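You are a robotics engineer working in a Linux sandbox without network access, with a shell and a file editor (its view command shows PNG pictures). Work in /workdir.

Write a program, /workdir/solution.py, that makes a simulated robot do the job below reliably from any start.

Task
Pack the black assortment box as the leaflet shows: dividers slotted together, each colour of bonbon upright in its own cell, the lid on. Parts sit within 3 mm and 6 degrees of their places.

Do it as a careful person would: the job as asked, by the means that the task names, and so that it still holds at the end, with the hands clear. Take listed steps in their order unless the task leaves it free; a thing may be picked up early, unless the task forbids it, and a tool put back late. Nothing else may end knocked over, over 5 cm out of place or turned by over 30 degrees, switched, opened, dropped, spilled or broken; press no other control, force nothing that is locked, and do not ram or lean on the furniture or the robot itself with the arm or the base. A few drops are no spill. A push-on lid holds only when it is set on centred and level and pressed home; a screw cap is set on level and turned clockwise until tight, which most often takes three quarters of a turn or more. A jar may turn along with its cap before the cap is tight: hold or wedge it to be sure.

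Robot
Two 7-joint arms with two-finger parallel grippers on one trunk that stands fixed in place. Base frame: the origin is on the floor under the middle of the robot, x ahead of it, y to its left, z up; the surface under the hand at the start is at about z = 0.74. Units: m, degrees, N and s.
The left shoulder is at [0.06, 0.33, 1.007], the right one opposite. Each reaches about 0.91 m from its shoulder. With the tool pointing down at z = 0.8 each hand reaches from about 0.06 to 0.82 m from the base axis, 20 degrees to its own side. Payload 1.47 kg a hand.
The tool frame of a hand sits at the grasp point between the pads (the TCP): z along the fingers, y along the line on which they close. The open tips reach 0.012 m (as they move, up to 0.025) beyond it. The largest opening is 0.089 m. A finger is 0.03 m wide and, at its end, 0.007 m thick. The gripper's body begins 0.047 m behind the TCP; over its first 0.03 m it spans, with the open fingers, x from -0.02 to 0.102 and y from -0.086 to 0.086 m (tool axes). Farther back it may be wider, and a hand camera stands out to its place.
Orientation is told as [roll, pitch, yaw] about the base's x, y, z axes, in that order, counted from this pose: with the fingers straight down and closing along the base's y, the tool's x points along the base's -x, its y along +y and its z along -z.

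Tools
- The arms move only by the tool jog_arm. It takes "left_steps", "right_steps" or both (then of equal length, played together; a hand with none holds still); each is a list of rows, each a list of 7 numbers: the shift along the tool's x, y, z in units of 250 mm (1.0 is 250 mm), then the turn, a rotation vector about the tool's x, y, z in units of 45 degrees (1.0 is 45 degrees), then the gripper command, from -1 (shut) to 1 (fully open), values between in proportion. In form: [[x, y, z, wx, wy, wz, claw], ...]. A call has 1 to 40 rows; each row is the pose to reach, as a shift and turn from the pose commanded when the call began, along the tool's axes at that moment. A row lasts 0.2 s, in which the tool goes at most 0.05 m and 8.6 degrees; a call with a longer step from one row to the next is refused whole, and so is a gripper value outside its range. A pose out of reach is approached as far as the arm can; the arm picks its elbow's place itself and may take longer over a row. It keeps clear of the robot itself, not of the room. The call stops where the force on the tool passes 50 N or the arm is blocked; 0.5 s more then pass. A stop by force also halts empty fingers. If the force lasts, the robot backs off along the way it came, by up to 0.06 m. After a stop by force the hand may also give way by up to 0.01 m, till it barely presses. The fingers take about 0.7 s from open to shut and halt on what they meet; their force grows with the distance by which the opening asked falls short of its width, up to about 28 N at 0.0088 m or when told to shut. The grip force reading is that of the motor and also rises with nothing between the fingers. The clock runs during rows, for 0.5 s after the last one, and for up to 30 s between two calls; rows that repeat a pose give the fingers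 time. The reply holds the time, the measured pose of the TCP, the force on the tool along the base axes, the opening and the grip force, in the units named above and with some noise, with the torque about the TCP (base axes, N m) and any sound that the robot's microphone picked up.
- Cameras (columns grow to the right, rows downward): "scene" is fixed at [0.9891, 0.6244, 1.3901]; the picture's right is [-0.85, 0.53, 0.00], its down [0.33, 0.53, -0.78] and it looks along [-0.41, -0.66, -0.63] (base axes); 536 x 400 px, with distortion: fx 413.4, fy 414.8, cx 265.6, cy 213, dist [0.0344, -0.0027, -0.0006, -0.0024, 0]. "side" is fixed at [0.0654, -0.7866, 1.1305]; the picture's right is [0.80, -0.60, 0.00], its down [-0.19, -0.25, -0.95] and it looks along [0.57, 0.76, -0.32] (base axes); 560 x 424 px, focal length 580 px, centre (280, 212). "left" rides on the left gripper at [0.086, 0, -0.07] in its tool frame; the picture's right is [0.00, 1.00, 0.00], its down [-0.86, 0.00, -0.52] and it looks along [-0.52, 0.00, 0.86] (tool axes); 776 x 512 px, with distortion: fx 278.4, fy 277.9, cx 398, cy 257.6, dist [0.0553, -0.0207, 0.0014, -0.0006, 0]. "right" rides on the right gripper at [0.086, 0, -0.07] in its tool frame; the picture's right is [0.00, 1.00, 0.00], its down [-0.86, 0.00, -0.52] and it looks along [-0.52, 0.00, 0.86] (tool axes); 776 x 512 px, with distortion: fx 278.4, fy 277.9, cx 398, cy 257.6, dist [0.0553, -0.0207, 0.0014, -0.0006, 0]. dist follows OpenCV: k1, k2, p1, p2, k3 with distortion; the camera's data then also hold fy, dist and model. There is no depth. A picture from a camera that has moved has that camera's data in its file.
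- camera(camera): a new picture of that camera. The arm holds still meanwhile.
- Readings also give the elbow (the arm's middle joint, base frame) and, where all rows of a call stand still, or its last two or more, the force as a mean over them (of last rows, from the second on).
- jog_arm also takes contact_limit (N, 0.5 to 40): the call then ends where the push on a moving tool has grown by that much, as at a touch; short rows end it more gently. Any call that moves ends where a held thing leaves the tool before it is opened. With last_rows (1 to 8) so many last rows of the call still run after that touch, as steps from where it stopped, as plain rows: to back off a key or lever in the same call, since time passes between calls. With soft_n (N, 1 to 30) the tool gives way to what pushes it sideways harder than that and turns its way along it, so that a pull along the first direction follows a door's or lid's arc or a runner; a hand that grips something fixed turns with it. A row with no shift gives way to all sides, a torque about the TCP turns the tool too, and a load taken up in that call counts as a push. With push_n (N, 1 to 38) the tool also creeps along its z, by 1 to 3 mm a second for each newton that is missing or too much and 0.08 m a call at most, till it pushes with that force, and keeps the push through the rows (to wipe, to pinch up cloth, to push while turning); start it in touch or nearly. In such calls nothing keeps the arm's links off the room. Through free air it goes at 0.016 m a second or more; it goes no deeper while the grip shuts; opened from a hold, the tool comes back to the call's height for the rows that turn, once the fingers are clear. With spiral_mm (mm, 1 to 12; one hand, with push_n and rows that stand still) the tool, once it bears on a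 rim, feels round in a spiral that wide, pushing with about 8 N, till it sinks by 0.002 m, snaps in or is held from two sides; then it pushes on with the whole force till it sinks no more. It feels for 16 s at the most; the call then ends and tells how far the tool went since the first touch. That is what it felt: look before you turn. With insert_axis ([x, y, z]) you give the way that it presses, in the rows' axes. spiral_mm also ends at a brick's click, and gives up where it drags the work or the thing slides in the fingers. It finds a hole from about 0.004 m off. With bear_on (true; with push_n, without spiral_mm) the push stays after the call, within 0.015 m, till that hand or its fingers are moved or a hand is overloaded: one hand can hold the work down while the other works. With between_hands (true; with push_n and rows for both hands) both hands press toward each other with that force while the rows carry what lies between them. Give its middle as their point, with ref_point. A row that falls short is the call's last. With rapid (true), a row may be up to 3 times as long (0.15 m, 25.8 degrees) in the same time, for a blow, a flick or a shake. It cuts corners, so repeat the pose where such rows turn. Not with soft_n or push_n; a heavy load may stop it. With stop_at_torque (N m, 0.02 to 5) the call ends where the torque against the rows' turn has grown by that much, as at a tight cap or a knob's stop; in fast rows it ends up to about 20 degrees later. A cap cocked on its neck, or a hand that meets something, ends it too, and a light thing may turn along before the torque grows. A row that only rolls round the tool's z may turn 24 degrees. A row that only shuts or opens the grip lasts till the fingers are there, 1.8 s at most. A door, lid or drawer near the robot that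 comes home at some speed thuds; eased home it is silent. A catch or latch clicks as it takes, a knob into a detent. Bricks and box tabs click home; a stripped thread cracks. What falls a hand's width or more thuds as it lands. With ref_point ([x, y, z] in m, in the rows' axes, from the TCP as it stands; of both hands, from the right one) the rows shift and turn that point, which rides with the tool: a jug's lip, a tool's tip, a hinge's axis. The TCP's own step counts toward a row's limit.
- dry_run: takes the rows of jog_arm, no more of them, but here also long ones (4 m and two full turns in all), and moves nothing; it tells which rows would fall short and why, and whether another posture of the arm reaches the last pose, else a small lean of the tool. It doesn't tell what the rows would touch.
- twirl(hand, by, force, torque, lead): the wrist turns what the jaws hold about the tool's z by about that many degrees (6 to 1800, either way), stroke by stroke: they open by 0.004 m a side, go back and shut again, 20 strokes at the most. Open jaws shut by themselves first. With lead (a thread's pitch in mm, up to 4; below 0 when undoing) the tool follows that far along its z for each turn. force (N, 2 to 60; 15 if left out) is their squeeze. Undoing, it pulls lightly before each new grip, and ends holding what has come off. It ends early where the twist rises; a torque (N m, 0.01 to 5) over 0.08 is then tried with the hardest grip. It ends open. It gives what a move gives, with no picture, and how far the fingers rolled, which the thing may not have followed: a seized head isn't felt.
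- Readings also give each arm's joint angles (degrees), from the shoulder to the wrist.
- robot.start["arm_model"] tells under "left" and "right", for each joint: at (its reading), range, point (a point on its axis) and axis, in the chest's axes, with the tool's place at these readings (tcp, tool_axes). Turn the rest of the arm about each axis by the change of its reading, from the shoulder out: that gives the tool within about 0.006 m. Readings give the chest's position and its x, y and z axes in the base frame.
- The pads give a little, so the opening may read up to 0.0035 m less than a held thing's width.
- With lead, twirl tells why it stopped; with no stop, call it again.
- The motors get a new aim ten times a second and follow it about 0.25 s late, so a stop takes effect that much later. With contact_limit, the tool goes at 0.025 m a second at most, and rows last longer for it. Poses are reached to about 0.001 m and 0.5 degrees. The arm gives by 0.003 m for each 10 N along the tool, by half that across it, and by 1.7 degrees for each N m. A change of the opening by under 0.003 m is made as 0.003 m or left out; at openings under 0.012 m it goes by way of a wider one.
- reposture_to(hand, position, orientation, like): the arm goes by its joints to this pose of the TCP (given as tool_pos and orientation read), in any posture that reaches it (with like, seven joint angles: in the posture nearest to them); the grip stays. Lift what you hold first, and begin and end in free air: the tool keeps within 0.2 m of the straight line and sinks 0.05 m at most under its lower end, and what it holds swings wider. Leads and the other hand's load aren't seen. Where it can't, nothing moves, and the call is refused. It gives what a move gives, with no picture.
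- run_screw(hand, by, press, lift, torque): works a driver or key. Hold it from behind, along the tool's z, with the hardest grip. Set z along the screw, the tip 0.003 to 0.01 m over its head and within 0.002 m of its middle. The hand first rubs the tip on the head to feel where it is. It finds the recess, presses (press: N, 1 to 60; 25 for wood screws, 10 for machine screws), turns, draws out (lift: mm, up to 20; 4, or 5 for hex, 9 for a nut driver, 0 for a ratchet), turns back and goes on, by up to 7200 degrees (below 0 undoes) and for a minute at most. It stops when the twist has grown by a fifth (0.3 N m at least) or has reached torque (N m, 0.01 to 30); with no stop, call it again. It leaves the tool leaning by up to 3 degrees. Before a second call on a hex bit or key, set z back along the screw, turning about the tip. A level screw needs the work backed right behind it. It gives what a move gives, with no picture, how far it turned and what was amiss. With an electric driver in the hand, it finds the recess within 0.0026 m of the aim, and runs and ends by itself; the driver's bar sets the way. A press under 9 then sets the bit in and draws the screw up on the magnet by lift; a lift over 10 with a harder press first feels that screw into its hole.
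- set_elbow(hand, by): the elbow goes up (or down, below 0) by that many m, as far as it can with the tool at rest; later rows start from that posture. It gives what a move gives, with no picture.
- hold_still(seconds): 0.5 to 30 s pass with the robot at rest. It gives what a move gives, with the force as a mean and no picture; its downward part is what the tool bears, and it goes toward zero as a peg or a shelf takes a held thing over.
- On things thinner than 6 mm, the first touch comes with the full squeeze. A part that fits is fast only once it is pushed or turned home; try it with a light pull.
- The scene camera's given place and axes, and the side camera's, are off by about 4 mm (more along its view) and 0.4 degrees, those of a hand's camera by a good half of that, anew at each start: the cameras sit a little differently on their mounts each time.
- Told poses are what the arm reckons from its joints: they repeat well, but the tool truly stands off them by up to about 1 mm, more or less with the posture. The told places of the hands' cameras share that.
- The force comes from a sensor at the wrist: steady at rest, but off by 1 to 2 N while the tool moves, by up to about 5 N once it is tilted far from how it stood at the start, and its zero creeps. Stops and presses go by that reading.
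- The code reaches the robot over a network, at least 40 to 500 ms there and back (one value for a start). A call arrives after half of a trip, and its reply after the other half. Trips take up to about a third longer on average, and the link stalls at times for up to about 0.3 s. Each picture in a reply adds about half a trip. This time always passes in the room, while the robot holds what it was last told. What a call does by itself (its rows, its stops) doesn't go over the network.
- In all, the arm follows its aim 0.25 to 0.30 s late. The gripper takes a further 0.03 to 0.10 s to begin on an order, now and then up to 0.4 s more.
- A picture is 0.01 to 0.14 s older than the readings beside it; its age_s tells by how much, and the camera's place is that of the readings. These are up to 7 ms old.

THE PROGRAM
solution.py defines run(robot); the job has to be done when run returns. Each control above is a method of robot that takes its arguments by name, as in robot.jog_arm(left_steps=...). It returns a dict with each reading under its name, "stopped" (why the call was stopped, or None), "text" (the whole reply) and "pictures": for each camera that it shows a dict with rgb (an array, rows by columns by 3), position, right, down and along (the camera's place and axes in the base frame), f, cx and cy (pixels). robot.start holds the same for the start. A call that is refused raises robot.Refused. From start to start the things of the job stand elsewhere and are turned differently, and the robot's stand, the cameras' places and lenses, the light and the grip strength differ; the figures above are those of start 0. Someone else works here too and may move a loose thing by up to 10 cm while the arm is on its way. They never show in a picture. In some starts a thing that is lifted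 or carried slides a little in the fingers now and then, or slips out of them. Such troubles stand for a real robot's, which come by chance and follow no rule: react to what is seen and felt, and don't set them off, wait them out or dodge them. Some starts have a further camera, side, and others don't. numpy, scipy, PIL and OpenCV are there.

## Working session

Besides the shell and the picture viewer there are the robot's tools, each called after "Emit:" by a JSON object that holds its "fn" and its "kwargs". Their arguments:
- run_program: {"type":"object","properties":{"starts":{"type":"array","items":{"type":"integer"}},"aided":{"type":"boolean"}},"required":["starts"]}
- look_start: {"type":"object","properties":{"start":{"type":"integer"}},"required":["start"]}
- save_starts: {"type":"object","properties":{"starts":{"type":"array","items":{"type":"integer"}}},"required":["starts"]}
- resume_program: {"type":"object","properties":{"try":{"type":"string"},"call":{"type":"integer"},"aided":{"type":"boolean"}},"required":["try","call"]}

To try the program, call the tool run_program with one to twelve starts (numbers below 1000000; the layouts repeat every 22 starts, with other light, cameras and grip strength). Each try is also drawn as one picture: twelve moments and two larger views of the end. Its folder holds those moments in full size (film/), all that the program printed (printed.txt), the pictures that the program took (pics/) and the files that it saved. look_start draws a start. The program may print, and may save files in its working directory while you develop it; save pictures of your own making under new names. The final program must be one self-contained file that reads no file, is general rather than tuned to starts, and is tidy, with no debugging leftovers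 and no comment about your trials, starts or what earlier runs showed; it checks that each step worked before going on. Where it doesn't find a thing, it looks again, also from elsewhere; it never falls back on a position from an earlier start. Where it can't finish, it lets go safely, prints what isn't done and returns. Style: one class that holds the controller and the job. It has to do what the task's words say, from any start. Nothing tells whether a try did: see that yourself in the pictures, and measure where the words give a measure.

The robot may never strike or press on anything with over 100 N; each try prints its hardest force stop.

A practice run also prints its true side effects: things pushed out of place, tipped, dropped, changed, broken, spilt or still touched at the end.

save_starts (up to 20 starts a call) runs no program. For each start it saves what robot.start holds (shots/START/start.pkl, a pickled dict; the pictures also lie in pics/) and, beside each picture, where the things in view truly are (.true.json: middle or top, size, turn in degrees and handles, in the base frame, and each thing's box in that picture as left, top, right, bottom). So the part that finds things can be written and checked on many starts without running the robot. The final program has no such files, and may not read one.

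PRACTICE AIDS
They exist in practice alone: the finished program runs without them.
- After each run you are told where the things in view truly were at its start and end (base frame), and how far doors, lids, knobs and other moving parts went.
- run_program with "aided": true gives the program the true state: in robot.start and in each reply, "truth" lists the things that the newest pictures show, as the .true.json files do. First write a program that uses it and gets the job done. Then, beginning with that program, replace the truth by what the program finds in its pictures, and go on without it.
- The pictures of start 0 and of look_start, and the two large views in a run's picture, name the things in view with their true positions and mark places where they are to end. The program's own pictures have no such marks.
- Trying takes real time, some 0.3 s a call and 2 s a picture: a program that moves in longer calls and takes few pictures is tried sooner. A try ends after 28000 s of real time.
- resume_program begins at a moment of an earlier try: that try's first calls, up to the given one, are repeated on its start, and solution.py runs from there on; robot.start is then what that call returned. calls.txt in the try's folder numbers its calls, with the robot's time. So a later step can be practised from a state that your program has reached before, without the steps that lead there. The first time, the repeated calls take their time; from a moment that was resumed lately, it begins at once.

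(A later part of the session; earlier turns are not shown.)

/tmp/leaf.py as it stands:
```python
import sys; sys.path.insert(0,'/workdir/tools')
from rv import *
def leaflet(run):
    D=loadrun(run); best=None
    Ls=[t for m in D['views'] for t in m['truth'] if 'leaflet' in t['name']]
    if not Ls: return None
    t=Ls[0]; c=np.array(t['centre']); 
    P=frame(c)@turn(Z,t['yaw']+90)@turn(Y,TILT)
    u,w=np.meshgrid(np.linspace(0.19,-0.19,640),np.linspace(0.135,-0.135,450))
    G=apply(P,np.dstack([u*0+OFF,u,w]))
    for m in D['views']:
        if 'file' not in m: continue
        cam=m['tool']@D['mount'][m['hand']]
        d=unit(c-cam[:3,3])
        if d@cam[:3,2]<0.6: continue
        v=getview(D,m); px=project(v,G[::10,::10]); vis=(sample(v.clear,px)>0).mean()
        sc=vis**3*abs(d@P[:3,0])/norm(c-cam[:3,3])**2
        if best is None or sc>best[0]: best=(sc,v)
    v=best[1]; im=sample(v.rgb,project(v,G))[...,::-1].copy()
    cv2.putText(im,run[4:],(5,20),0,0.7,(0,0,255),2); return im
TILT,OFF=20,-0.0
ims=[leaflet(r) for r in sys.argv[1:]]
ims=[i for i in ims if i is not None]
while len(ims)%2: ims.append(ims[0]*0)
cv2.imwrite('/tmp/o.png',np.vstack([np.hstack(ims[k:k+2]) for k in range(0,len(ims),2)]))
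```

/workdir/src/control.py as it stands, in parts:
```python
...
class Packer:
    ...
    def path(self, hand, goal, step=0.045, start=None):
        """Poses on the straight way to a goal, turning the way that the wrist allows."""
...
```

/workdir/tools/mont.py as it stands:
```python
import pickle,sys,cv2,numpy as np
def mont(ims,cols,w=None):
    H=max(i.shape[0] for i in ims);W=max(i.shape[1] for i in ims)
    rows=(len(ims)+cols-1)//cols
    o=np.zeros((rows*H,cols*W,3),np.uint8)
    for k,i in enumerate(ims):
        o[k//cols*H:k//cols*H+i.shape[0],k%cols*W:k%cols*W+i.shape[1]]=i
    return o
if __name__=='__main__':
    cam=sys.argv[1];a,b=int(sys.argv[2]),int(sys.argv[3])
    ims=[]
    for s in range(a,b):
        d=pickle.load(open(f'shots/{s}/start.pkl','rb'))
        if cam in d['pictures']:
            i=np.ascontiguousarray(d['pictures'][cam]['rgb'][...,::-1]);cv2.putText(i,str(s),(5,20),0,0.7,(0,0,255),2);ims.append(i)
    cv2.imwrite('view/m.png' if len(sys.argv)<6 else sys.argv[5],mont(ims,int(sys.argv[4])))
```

Emit:
{"fn": "run_program", "kwargs": {"starts": [170,171,172,173,174,175,176,177,178,179,180,181]}}

```text
start 170: the program ran to its end; ended at 422 s after 207 calls; force stops 0; side effects: none; picture: runs/061_start170/film.png
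truly, at the start (base frame, m): long divider middle [0.572, 0.136, 0.755], turned -92.0 degrees; short divider middle [0.492, 0.138, 0.755], turned -92.0 degrees; short divider middle [0.532, 0.137, 0.755], turned -92.0 degrees; lemon bonbon middle [0.54, -0.026, 0.753], turned -80.0 degrees; espresso bonbon middle [0.658, -0.126, 0.753], turned 18.0 degrees; cherry bonbon middle [0.668, -0.187, 0.753], turned -24.0 degrees; apricot bonbon middle [0.786, -0.078, 0.753], turned 138.0 degrees; coconut bonbon middle [0.634, 0.116, 0.753], turned -128.0 degrees; lime bonbon middle [0.588, -0.179, 0.761], turned -97.0 degrees; clear gift lid middle [0.742, 0.198, 0.766], turned -99.0 degrees; rose bonbon middle [0.497, -0.209, 0.761], turned -115.0 degrees; blueberry bonbon middle [0.531, -0.284, 0.761], turned -115.0 degrees; marble slab middle [0.514, -0.247, 0.744], turned -115.0 degrees; divider holder middle [0.532, 0.137, 0.746], turned -92.0 degrees; assortment box middle [0.653, 0.01, 0.751], turned -90.0 degrees
truly, at the end (base frame, m): long divider middle [0.653, 0.008, 0.757], turned -90.0 degrees; short divider middle [0.654, 0.03, 0.757], turned 0.0 degrees; short divider middle [0.654, -0.013, 0.757], turned 0.0 degrees; lemon bonbon middle [0.675, -0.033, 0.759], turned -169.0 degrees; espresso bonbon middle [0.632, -0.033, 0.759], turned 110.0 degrees; cherry bonbon middle [0.675, 0.05, 0.759], turned 5.0 degrees; apricot bonbon middle [0.633, 0.008, 0.759], turned 140.0 degrees; coconut bonbon middle [0.632, 0.05, 0.759], turned 18.0 degrees; lime bonbon middle [0.675, 0.009, 0.759], turned -152.0 degrees; clear gift lid middle [0.654, 0.008, 0.772], turned -90.0 degrees; blueberry bonbon middle [0.531, -0.284, 0.761], turned -115.0 degrees; marble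 slab middle [0.514, -0.247, 0.744], turned -115.0 degrees; rose bonbon middle [0.497, -0.209, 0.761], turned -115.0 degrees; divider holder middle [0.531, 0.137, 0.746], turned -92.0 degrees

start 171: the program ran to its end; ended at 414 s after 192 calls; force stops 0; side effects: none; picture: runs/061_start171/film.png
truly, at the start (base frame, m): long divider middle [0.678, 0.231, 0.755], turned -111.0 degrees; short divider middle [0.603, 0.259, 0.755], turned -111.0 degrees; short divider middle [0.641, 0.245, 0.755], turned -111.0 degrees; lemon bonbon middle [0.49, -0.171, 0.753], turned 57.0 degrees; espresso bonbon middle [0.733, -0.066, 0.753], turned -43.0 degrees; cherry bonbon middle [0.592, -0.306, 0.761], turned 110.0 degrees; apricot bonbon middle [0.491, 0.014, 0.753], turned -74.0 degrees; coconut bonbon middle [0.438, -0.354, 0.753], turned 87.0 degrees; lime bonbon middle [0.745, -0.247, 0.753], turned -49.0 degrees; clear gift lid middle [0.878, 0.231, 0.766], turned 90.0 degrees; divider holder middle [0.641, 0.245, 0.746], turned -111.0 degrees; rose bonbon middle [0.602, -0.174, 0.761], turned -91.0 degrees; marble slab middle [0.633, -0.202, 0.744], turned -91.0 degrees; assortment box middle [0.653, 0.06, 0.751], turned -90.0 degrees; blueberry bonbon middle [0.663, -0.229, 0.761], turned -91.0 degrees
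truly, at the end (base frame, m): long divider middle [0.654, 0.059, 0.757], turned 90.0 degrees; short divider middle [0.654, 0.08, 0.757], turned -180.0 degrees; short divider middle [0.653, 0.038, 0.757], turned -180.0 degrees; lemon bonbon middle [0.675, 0.017, 0.759], turned -150.0 degrees; espresso bonbon middle [0.633, 0.015, 0.759], turned -99.0 degrees; cherry bonbon middle [0.675, 0.101, 0.759], turned 85.0 degrees; apricot bonbon middle [0.633, 0.059, 0.759], turned 8.0 degrees; coconut bonbon middle [0.632, 0.102, 0.759], turned 149.0 degrees; lime bonbon middle [0.675, 0.059, 0.759], turned 41.0 degrees; clear gift lid middle [0.655, 0.058, 0.772], turned 90.0 degrees; divider holder middle [0.641, 0.245, 0.746], turned -111.0 degrees; rose bonbon middle [0.602, -0.174, 0.761], turned -91.0 degrees; blueberry bonbon middle [0.663, -0.229, 0.761], turned -91.0 degrees; marble slab middle [0.633, -0.202, 0.744], turned -91.0 degrees

start 172: the program ran to its end; ended at 349 s after 182 calls; force stops 0; side effects: none; picture: runs/061_start172/film.png
truly, at the start (base frame, m): long divider middle [0.646, 0.197, 0.755], turned -113.0 degrees; short divider middle [0.572, 0.228, 0.755], turned -113.0 degrees; short divider middle [0.609, 0.213, 0.755], turned -113.0 degrees; lemon bonbon middle [0.523, 0.0, 0.753], turned -167.0 degrees; espresso bonbon middle [0.633, -0.147, 0.753], turned -94.0 degrees; cherry bonbon middle [0.53, -0.079, 0.753], turned 1.0 degrees; apricot bonbon middle [0.476, 0.065, 0.753], turned 2.0 degrees; coconut bonbon middle [0.385, -0.326, 0.753], turned -5.0 degrees; lime bonbon middle [0.491, -0.227, 0.753], turned -87.0 degrees; clear gift lid middle [0.828, 0.205, 0.766], turned -29.0 degrees; divider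 holder middle [0.609, 0.213, 0.746], turned -113.0 degrees; rose bonbon middle [0.602, -0.258, 0.761], turned -90.0 degrees; assortment box middle [0.653, -0.04, 0.751], turned -90.0 degrees
truly, at the end (base frame, m): long divider middle [0.654, -0.04, 0.757], turned 90.0 degrees; short divider middle [0.654, -0.019, 0.757], turned -180.0 degrees; short divider middle [0.654, -0.06, 0.757], turned 0.0 degrees; lemon bonbon middle [0.674, -0.082, 0.759], turned -133.0 degrees; espresso bonbon middle [0.633, -0.081, 0.759], turned 151.0 degrees; cherry bonbon middle [0.675, 0.003, 0.759], turned -2.0 degrees; apricot bonbon middle [0.633, -0.041, 0.759], turned 158.0 degrees; coconut bonbon middle [0.634, 0.002, 0.759], turned -158.0 degrees; lime bonbon middle [0.674, -0.041, 0.759], turned 90.0 degrees; clear gift lid middle [0.654, -0.039, 0.772], turned -90.0 degrees; rose bonbon middle [0.602, -0.258, 0.761], turned -90.0 degrees; marble slab middle [0.633, -0.285, 0.744], turned -90.0 degrees; blueberry bonbon middle [0.664, -0.312, 0.761], turned -90.0 degrees; divider holder middle [0.609, 0.213, 0.746], turned -113.0 degrees

start 173: the program ran to its end; ended at 318 s after 152 calls; force stops 0; side effects: none; picture: runs/061_start173/film.png
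truly, at the start (base frame, m): long divider middle [0.705, 0.258, 0.755], turned -98.0 degrees; short divider middle [0.625, 0.269, 0.755], turned -98.0 degrees; short divider middle [0.665, 0.264, 0.755], turned -98.0 degrees; lemon bonbon middle [0.706, -0.088, 0.753], turned -163.0 degrees; espresso bonbon middle [0.465, -0.111, 0.753], turned -48.0 degrees; cherry bonbon middle [0.406, -0.212, 0.753], turned -84.0 degrees; apricot bonbon middle [0.553, 0.173, 0.753], turned -139.0 degrees; coconut bonbon middle [0.502, 0.023, 0.753], turned 126.0 degrees; lime bonbon middle [0.711, -0.228, 0.753], turned -11.0 degrees; clear gift lid middle [0.852, 0.257, 0.766], turned -103.0 degrees; rose bonbon middle [0.552, -0.208, 0.761], turned -90.0 degrees; assortment box middle [0.603, 0.01, 0.751], turned -90.0 degrees; marble slab middle [0.583, -0.235, 0.744], turned -90.0 degrees; blueberry bonbon middle [0.614, -0.262, 0.761], turned -90.0 degrees
truly, at the end (base frame, m): long divider middle [0.604, 0.009, 0.757], turned -90.0 degrees; short divider middle [0.605, 0.03, 0.757], turned 0.0 degrees; short divider middle [0.605, -0.012, 0.757], turned -180.0 degrees; lemon bonbon middle [0.625, -0.033, 0.759], turned 136.0 degrees; espresso bonbon middle [0.583, -0.033, 0.759], turned -54.0 degrees; cherry bonbon middle [0.624, 0.05, 0.759], turned 64.0 degrees; apricot bonbon middle [0.583, 0.009, 0.759], turned -144.0 degrees; coconut bonbon middle [0.583, 0.051, 0.759], turned -83.0 degrees; lime bonbon middle [0.625, 0.008, 0.759], turned -15.0 degrees; clear gift lid middle [0.605, 0.008, 0.772], turned -90.0 degrees; rose bonbon middle [0.552, -0.208, 0.761], turned -90.0 degrees; blueberry bonbon middle [0.614, -0.262, 0.761], turned -90.0 degrees;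 marble slab middle [0.583, -0.235, 0.744], turned -90.0 degrees; divider holder middle [0.665, 0.264, 0.746], turned -98.0 degrees

start 174: the program ran to its end; ended at 313 s after 164 calls; force stops 0; side effects: none; picture: runs/061_start174/film.png
truly, at the start (base frame, m): long divider middle [0.611, 0.249, 0.755], turned -75.0 degrees; short divider middle [0.533, 0.229, 0.755], turned -75.0 degrees; short divider middle [0.572, 0.239, 0.755], turned -75.0 degrees; lemon bonbon middle [0.386, -0.067, 0.753], turned 70.0 degrees; espresso bonbon middle [0.506, 0.072, 0.753], turned -145.0 degrees; cherry bonbon middle [0.412, 0.012, 0.753], turned -96.0 degrees; apricot bonbon middle [0.466, -0.236, 0.753], turned 167.0 degrees; coconut bonbon middle [0.656, -0.39, 0.753], turned 145.0 degrees; lime bonbon middle [0.679, -0.208, 0.753], turned -166.0 degrees; clear gift lid middle [0.757, 0.143, 0.766], turned -99.0 degrees; rose bonbon middle [0.552, -0.208, 0.761], turned -90.0 degrees; divider holder middle [0.572, 0.239, 0.746], turned -75.0 degrees; marble slab middle [0.583, -0.235, 0.744], turned -90.0 degrees; blueberry bonbon middle [0.614, -0.262, 0.761], turned -90.0 degrees; assortment box middle [0.603, 0.01, 0.751], turned -90.0 degrees; leaflet middle [0.83, -0.191, 0.873], turned -94.0 degrees
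truly, at the end (base frame, m): long divider middle [0.604, 0.009, 0.757], turned -90.0 degrees; short divider middle [0.604, 0.03, 0.757], turned 0.0 degrees; short divider middle [0.604, -0.012, 0.757], turned 0.0 degrees; lemon bonbon middle [0.625, -0.033, 0.759], turned 8.0 degrees; espresso bonbon middle [0.583, -0.033, 0.759], turned -177.0 degrees; cherry bonbon middle [0.624, 0.051, 0.759], turned -6.0 degrees; apricot bonbon middle [0.582, 0.009, 0.759], turned 71.0 degrees; coconut bonbon middle [0.582, 0.051, 0.759], turned -126.0 degrees; lime bonbon middle [0.624, 0.008, 0.759], turned -166.0 degrees; clear gift lid middle [0.605, 0.009, 0.772], turned -90.0 degrees; divider holder middle [0.572, 0.239, 0.746], turned -75.0 degrees; rose bonbon middle [0.552, -0.208, 0.761], turned -90.0 degrees; blueberry bonbon middle [0.614, -0.262, 0.761], turned -90.0 degrees; marble slab middle [0.583, -0.235, 0.744], turned -90.0 degrees

start 175: the program ran to its end; ended at 349 s after 198 calls; force stops 0; side effects: none; picture: runs/061_start175/film.png
truly, at the start (base frame, m): long divider middle [0.585, 0.163, 0.755], turned -64.0 degrees; short divider middle [0.513, 0.127, 0.755], turned -64.0 degrees; short divider middle [0.549, 0.145, 0.755], turned -64.0 degrees; lemon bonbon middle [0.798, -0.366, 0.753], turned 33.0 degrees; espresso bonbon middle [0.69, -0.164, 0.757], turned 113.0 degrees; cherry bonbon middle [0.737, -0.382, 0.753], turned -131.0 degrees; apricot bonbon middle [0.44, -0.159, 0.753], turned -164.0 degrees; coconut bonbon middle [0.503, -0.308, 0.753], turned -156.0 degrees; lime bonbon middle [0.497, -0.092, 0.753], turned 48.0 degrees; clear gift lid middle [0.823, 0.305, 0.766], turned 128.0 degrees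; divider holder middle [0.549, 0.145, 0.746], turned -64.0 degrees; rose bonbon middle [0.602, -0.258, 0.761], turned -90.0 degrees; marble slab middle [0.633, -0.285, 0.744], turned -90.0 degrees; assortment box middle [0.653, -0.04, 0.751], turned -90.0 degrees; blueberry bonbon middle [0.664, -0.312, 0.761], turned -90.0 degrees
truly, at the end (base frame, m): long divider middle [0.654, -0.042, 0.757], turned -90.0 degrees; short divider middle [0.655, -0.021, 0.757], turned 0.0 degrees; short divider middle [0.654, -0.062, 0.757], turned 0.0 degrees; lemon bonbon middle [0.676, -0.085, 0.759], turned 57.0 degrees; espresso bonbon middle [0.634, -0.083, 0.759], turned 55.0 degrees; cherry bonbon middle [0.676, 0.001, 0.759], turned -123.0 degrees; apricot bonbon middle [0.633, -0.042, 0.759], turned -16.0 degrees; coconut bonbon middle [0.633, 0.0, 0.759], turned -154.0 degrees; lime bonbon middle [0.676, -0.041, 0.759], turned 109.0 degrees; clear gift lid middle [0.654, -0.042, 0.772], turned 90.0 degrees; rose bonbon middle [0.602, -0.258, 0.761], turned -90.0 degrees; marble slab middle [0.633, -0.285, 0.744], turned -90.0 degrees; blueberry bonbon middle [0.664, -0.312, 0.761], turned -90.0 degrees; divider holder middle [0.548, 0.145, 0.746], turned -64.0 degrees

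start 176: the program ran to its end; ended at 349 s after 164 calls; force stops 0; side effects: none; picture: runs/061_start176/film.png
truly, at the start (base frame, m): long divider middle [0.636, 0.201, 0.755], turned -92.0 degrees; short divider middle [0.556, 0.203, 0.755], turned -92.0 degrees; short divider middle [0.596, 0.202, 0.755], turned -92.0 degrees; lemon bonbon middle [0.432, 0.042, 0.753], turned 23.0 degrees; espresso bonbon middle [0.606, -0.443, 0.753], turned -84.0 degrees; cherry bonbon middle [0.786, -0.134, 0.753], turned -52.0 degrees; apricot bonbon middle [0.546, -0.053, 0.753], turned -141.0 degrees; coconut bonbon middle [0.462, -0.385, 0.753], turned -57.0 degrees; lime bonbon middle [0.523, -0.296, 0.761], turned -30.0 degrees; clear gift lid middle [0.745, 0.262, 0.766], turned -100.0 degrees; rose bonbon middle [0.538, -0.226, 0.761], turned -85.0 degrees; marble slab middle [0.572, -0.251, 0.744], turned -85.0 degrees; blueberry bonbon middle [0.605, -0.275, 0.761], turned -85.0 degrees; divider holder middle [0.596, 0.202, 0.746], turned -92.0 degrees; assortment box middle [0.653, -0.04, 0.751], turned -90.0 degrees
truly, at the end (base frame, m): long divider middle [0.653, -0.041, 0.757], turned -90.0 degrees; short divider middle [0.653, -0.02, 0.757], turned -180.0 degrees; short divider middle [0.653, -0.063, 0.757], turned 0.0 degrees; lemon bonbon middle [0.673, -0.083, 0.759], turned 29.0 degrees; espresso bonbon middle [0.632, -0.084, 0.759], turned -145.0 degrees; cherry bonbon middle [0.674, 0.001, 0.759], turned -55.0 degrees; apricot bonbon middle [0.632, -0.041, 0.759], turned -48.0 degrees; coconut bonbon middle [0.632, 0.0, 0.759], turned 96.0 degrees; lime bonbon middle [0.673, -0.041, 0.759], turned 58.0 degrees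; clear gift lid middle [0.653, -0.042, 0.772], turned 90.0 degrees; rose bonbon middle [0.538, -0.226, 0.761], turned -85.0 degrees; blueberry bonbon middle [0.605, -0.275, 0.761], turned -85.0 degrees; marble slab middle [0.572, -0.251, 0.744], turned -85.0 degrees; divider holder middle [0.595, 0.202, 0.746], turned -92.0 degrees

start 177: the program ran to its end; ended at 359 s after 177 calls; force stops 0; side effects: none; picture: runs/061_start177/film.png
truly, at the start (base frame, m): long divider middle [0.687, 0.258, 0.755], turned -103.0 degrees; short divider middle [0.609, 0.275, 0.755], turned -103.0 degrees; short divider middle [0.648, 0.267, 0.755], turned -103.0 degrees; lemon bonbon middle [0.506, 0.022, 0.753], turned 22.0 degrees; espresso bonbon middle [0.644, -0.179, 0.761], turned 162.0 degrees; cherry bonbon middle [0.451, -0.099, 0.753], turned 120.0 degrees; apricot bonbon middle [0.761, -0.155, 0.753], turned -21.0 degrees; coconut bonbon middle [0.758, 0.052, 0.753], turned -107.0 degrees; lime bonbon middle [0.607, -0.287, 0.761], turned -103.0 degrees; clear gift lid middle [0.835, 0.293, 0.766], turned -64.0 degrees; rose bonbon middle [0.596, -0.189, 0.761], turned -86.0 degrees; marble slab middle [0.629, -0.214, 0.744], turned -86.0 degrees; blueberry bonbon middle [0.661, -0.239, 0.761], turned -86.0 degrees; divider holder middle [0.648, 0.267, 0.746], turned -103.0 degrees; assortment box middle [0.653, 0.06, 0.751], turned -90.0 degrees
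truly, at the end (base frame, m): long divider middle [0.654, 0.059, 0.757], turned 90.0 degrees; short divider middle [0.654, 0.08, 0.757], turned -180.0 degrees; short divider middle [0.654, 0.038, 0.757], turned 180.0 degrees; lemon bonbon middle [0.675, 0.016, 0.759], turned 112.0 degrees; espresso bonbon middle [0.632, 0.018, 0.759], turned 159.0 degrees; cherry bonbon middle [0.676, 0.101, 0.759], turned -86.0 degrees; apricot bonbon middle [0.632, 0.059, 0.759], turned -22.0 degrees; coconut bonbon middle [0.633, 0.101, 0.759], turned -106.0 degrees; lime bonbon middle [0.675, 0.059, 0.759], turned -164.0 degrees; clear gift lid middle [0.655, 0.058, 0.772], turned -90.0 degrees; divider holder middle [0.648, 0.267, 0.746], turned -103.0 degrees; rose bonbon middle [0.596, -0.189, 0.761], turned -86.0 degrees; blueberry bonbon middle [0.661, -0.239, 0.761], turned -86.0 degrees; marble slab middle [0.629, -0.214, 0.744], turned -86.0 degrees

start 178: the program ran to its end; ended at 364 s after 193 calls; force stops 0; side effects: none; picture: runs/061_start178/film.png
truly, at the start (base frame, m): long divider middle [0.637, 0.268, 0.755], turned -75.0 degrees; short divider middle [0.559, 0.247, 0.755], turned -75.0 degrees; short divider middle [0.598, 0.258, 0.755], turned -75.0 degrees; lemon bonbon middle [0.471, -0.175, 0.753], turned 144.0 degrees; espresso bonbon middle [0.415, 0.019, 0.753], turned -165.0 degrees; cherry bonbon middle [0.677, -0.39, 0.753], turned -46.0 degrees; apricot bonbon middle [0.69, -0.147, 0.761], turned -61.0 degrees; coconut bonbon middle [0.768, 0.077, 0.753], turned 175.0 degrees; lime bonbon middle [0.739, -0.332, 0.753], turned -60.0 degrees; clear gift lid middle [0.822, 0.342, 0.766], turned -113.0 degrees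; rose bonbon middle [0.607, -0.177, 0.761], turned -89.0 degrees; divider holder middle [0.598, 0.258, 0.746], turned -75.0 degrees; marble slab middle [0.638, -0.203, 0.744], turned -89.0 degrees; blueberry bonbon middle [0.669, -0.23, 0.761], turned -89.0 degrees; assortment box middle [0.653, 0.06, 0.751], turned -90.0 degrees
truly, at the end (base frame, m): long divider middle [0.654, 0.058, 0.757], turned -90.0 degrees; short divider middle [0.654, 0.08, 0.757], turned 0.0 degrees; short divider middle [0.653, 0.038, 0.757], turned 0.0 degrees; lemon bonbon middle [0.675, 0.017, 0.759], turned -65.0 degrees; espresso bonbon middle [0.633, 0.016, 0.759], turned -12.0 degrees; cherry bonbon middle [0.676, 0.1, 0.759], turned 16.0 degrees; apricot bonbon middle [0.634, 0.06, 0.759], turned 145.0 degrees; coconut bonbon middle [0.633, 0.1, 0.759], turned 145.0 degrees; lime bonbon middle [0.674, 0.06, 0.759], turned -27.0 degrees; clear gift lid middle [0.655, 0.059, 0.772], turned -90.0 degrees; divider holder middle [0.598, 0.257, 0.746], turned -75.0 degrees; rose bonbon middle [0.607, -0.177, 0.761], turned -89.0 degrees; blueberry bonbon middle [0.669, -0.23, 0.761], turned -89.0 degrees; marble slab middle [0.638, -0.203, 0.744], turned -89.0 degrees

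start 179: the program ran to its end; ended at 404 s after 189 calls; force stops 0; side effects: none; picture: runs/061_start179/film.png
truly, at the start (base frame, m): long divider middle [0.588, 0.276, 0.755], turned -103.0 degrees; short divider middle [0.51, 0.293, 0.755], turned -103.0 degrees; short divider middle [0.549, 0.285, 0.755], turned -103.0 degrees; lemon bonbon middle [0.783, -0.102, 0.753], turned 72.0 degrees; espresso bonbon middle [0.584, -0.09, 0.761], turned 138.0 degrees; cherry bonbon middle [0.672, -0.054, 0.753], turned -100.0 degrees; apricot bonbon middle [0.499, -0.317, 0.753], turned 23.0 degrees; coconut bonbon middle [0.561, -0.218, 0.757], turned -105.0 degrees; lime bonbon middle [0.428, 0.004, 0.753], turned 35.0 degrees; clear gift lid middle [0.804, 0.277, 0.766], turned -112.0 degrees; divider holder middle [0.549, 0.285, 0.746], turned -103.0 degrees; rose bonbon middle [0.602, -0.158, 0.761], turned -90.0 degrees; marble slab middle [0.633, -0.185, 0.744], turned -90.0 degrees; blueberry bonbon middle [0.664, -0.212, 0.761], turned -90.0 degrees; assortment box middle [0.653, 0.06, 0.751], turned -90.0 degrees
truly, at the end (base frame, m): long divider middle [0.654, 0.058, 0.757], turned 90.0 degrees; short divider middle [0.654, 0.079, 0.757], turned 180.0 degrees; short divider middle [0.654, 0.037, 0.757], turned 0.0 degrees; lemon bonbon middle [0.673, 0.017, 0.759], turned 108.0 degrees; espresso bonbon middle [0.633, 0.015, 0.759], turned 45.0 degrees; cherry bonbon middle [0.675, 0.101, 0.759], turned -41.0 degrees; apricot bonbon middle [0.633, 0.059, 0.759], turned 90.0 degrees; coconut bonbon middle [0.632, 0.1, 0.759], turned -76.0 degrees; lime bonbon middle [0.674, 0.059, 0.759], turned 40.0 degrees; clear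 gift lid middle [0.655, 0.058, 0.772], turned -90.0 degrees; divider holder middle [0.547, 0.285, 0.746], turned -103.0 degrees; rose bonbon middle [0.602, -0.158, 0.761], turned -90.0 degrees; blueberry bonbon middle [0.664, -0.212, 0.761], turned -90.0 degrees; marble slab middle [0.633, -0.185, 0.744], turned -90.0 degrees

start 180: the program ran to its end; ended at 373 s after 176 calls; force stops 0; side effects: none; picture: runs/061_start180/film.png
truly, at the start (base frame, m): long divider middle [0.625, 0.169, 0.755], turned -103.0 degrees; short divider middle [0.547, 0.187, 0.755], turned -103.0 degrees; short divider middle [0.586, 0.178, 0.755], turned -103.0 degrees; lemon bonbon middle [0.717, -0.04, 0.753], turned -49.0 degrees; espresso bonbon middle [0.489, 0.002, 0.753], turned 165.0 degrees; cherry bonbon middle [0.421, -0.117, 0.753], turned -171.0 degrees; apricot bonbon middle [0.436, -0.193, 0.753], turned 14.0 degrees; coconut bonbon middle [0.72, -0.188, 0.753], turned -122.0 degrees; lime bonbon middle [0.611, -0.478, 0.753], turned -111.0 degrees; clear gift lid middle [0.775, 0.239, 0.766], turned -160.0 degrees; divider holder middle [0.586, 0.178, 0.746], turned -103.0 degrees; rose bonbon middle [0.552, -0.258, 0.761], turned -90.0 degrees; assortment box middle [0.603, -0.04, 0.751], turned -90.0 degrees; marble slab middle [0.583, -0.285, 0.744], turned -90.0 degrees; blueberry bonbon middle [0.614, -0.312, 0.761], turned -90.0 degrees
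truly, at the end (base frame, m): long divider middle [0.604, -0.041, 0.757], turned -90.0 degrees; short divider middle [0.604, -0.02, 0.757], turned 180.0 degrees; short divider middle [0.603, -0.062, 0.757], turned 0.0 degrees; lemon bonbon middle [0.625, -0.083, 0.759], turned -81.0 degrees; espresso bonbon middle [0.583, -0.082, 0.759], turned 167.0 degrees; cherry bonbon middle [0.625, 0.001, 0.759], turned -18.0 degrees; apricot bonbon middle [0.583, -0.041, 0.759], turned 169.0 degrees; coconut bonbon middle [0.583, 0.001, 0.759], turned -97.0 degrees; lime bonbon middle [0.625, -0.04, 0.759], turned -25.0 degrees; clear gift lid middle [0.604, -0.041, 0.772], turned 90.0 degrees; rose bonbon middle [0.552, -0.258, 0.761], turned -90.0 degrees; blueberry bonbon middle [0.614, -0.312, 0.761], turned -90.0 degrees; marble slab middle [0.583, -0.285, 0.744], turned -90.0 degrees; divider holder middle [0.586, 0.178, 0.746], turned -103.0 degrees

start 181: the program ran to its end; ended at 490 s after 234 calls; force stops 0; side effects: none; picture: runs/061_start181/film.png
truly, at the start (base frame, m): long divider middle [0.59, 0.278, 0.755], turned -107.0 degrees; short divider middle [0.513, 0.301, 0.755], turned -107.0 degrees; short divider middle [0.552, 0.29, 0.755], turned -107.0 degrees; lemon bonbon middle [0.4, -0.178, 0.753], turned -109.0 degrees; espresso bonbon middle [0.747, -0.127, 0.753], turned 64.0 degrees; cherry bonbon middle [0.499, -0.112, 0.753], turned 136.0 degrees; apricot bonbon middle [0.494, 0.146, 0.753], turned 38.0 degrees; coconut bonbon middle [0.797, -0.349, 0.753], turned 94.0 degrees; lime bonbon middle [0.543, 0.085, 0.753], turned -59.0 degrees; clear gift lid middle [0.737, 0.366, 0.766], turned -68.0 degrees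; rose bonbon middle [0.602, -0.158, 0.761], turned -90.0 degrees; marble slab middle [0.633, -0.185, 0.744], turned -90.0 degrees; blueberry bonbon middle [0.664, -0.212, 0.761], turned -90.0 degrees; divider holder middle [0.552, 0.29, 0.746], turned -107.0 degrees; assortment box middle [0.653, 0.06, 0.751], turned -90.0 degrees
truly, at the end (base frame, m): long divider middle [0.654, 0.059, 0.757], turned 90.0 degrees; short divider middle [0.654, 0.08, 0.757], turned 180.0 degrees; short divider middle [0.655, 0.038, 0.757], turned -180.0 degrees; lemon bonbon middle [0.676, 0.016, 0.759], turned 41.0 degrees; espresso bonbon middle [0.633, 0.016, 0.759], turned 60.0 degrees; cherry bonbon middle [0.675, 0.101, 0.759], turned 48.0 degrees; apricot bonbon middle [0.634, 0.059, 0.759], turned 39.0 degrees; coconut bonbon middle [0.634, 0.101, 0.759], turned 162.0 degrees; lime bonbon middle [0.675, 0.06, 0.759], turned 176.0 degrees; clear gift lid middle [0.654, 0.058, 0.772], turned -90.0 degrees; divider holder middle [0.551, 0.29, 0.746], turned -107.0 degrees; rose bonbon middle [0.602, -0.158, 0.761], turned -90.0 degrees; blueberry bonbon middle [0.664, -0.212, 0.761], turned -90.0 degrees; marble slab middle [0.633, -0.185, 0.744], turned -90.0 degrees
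```

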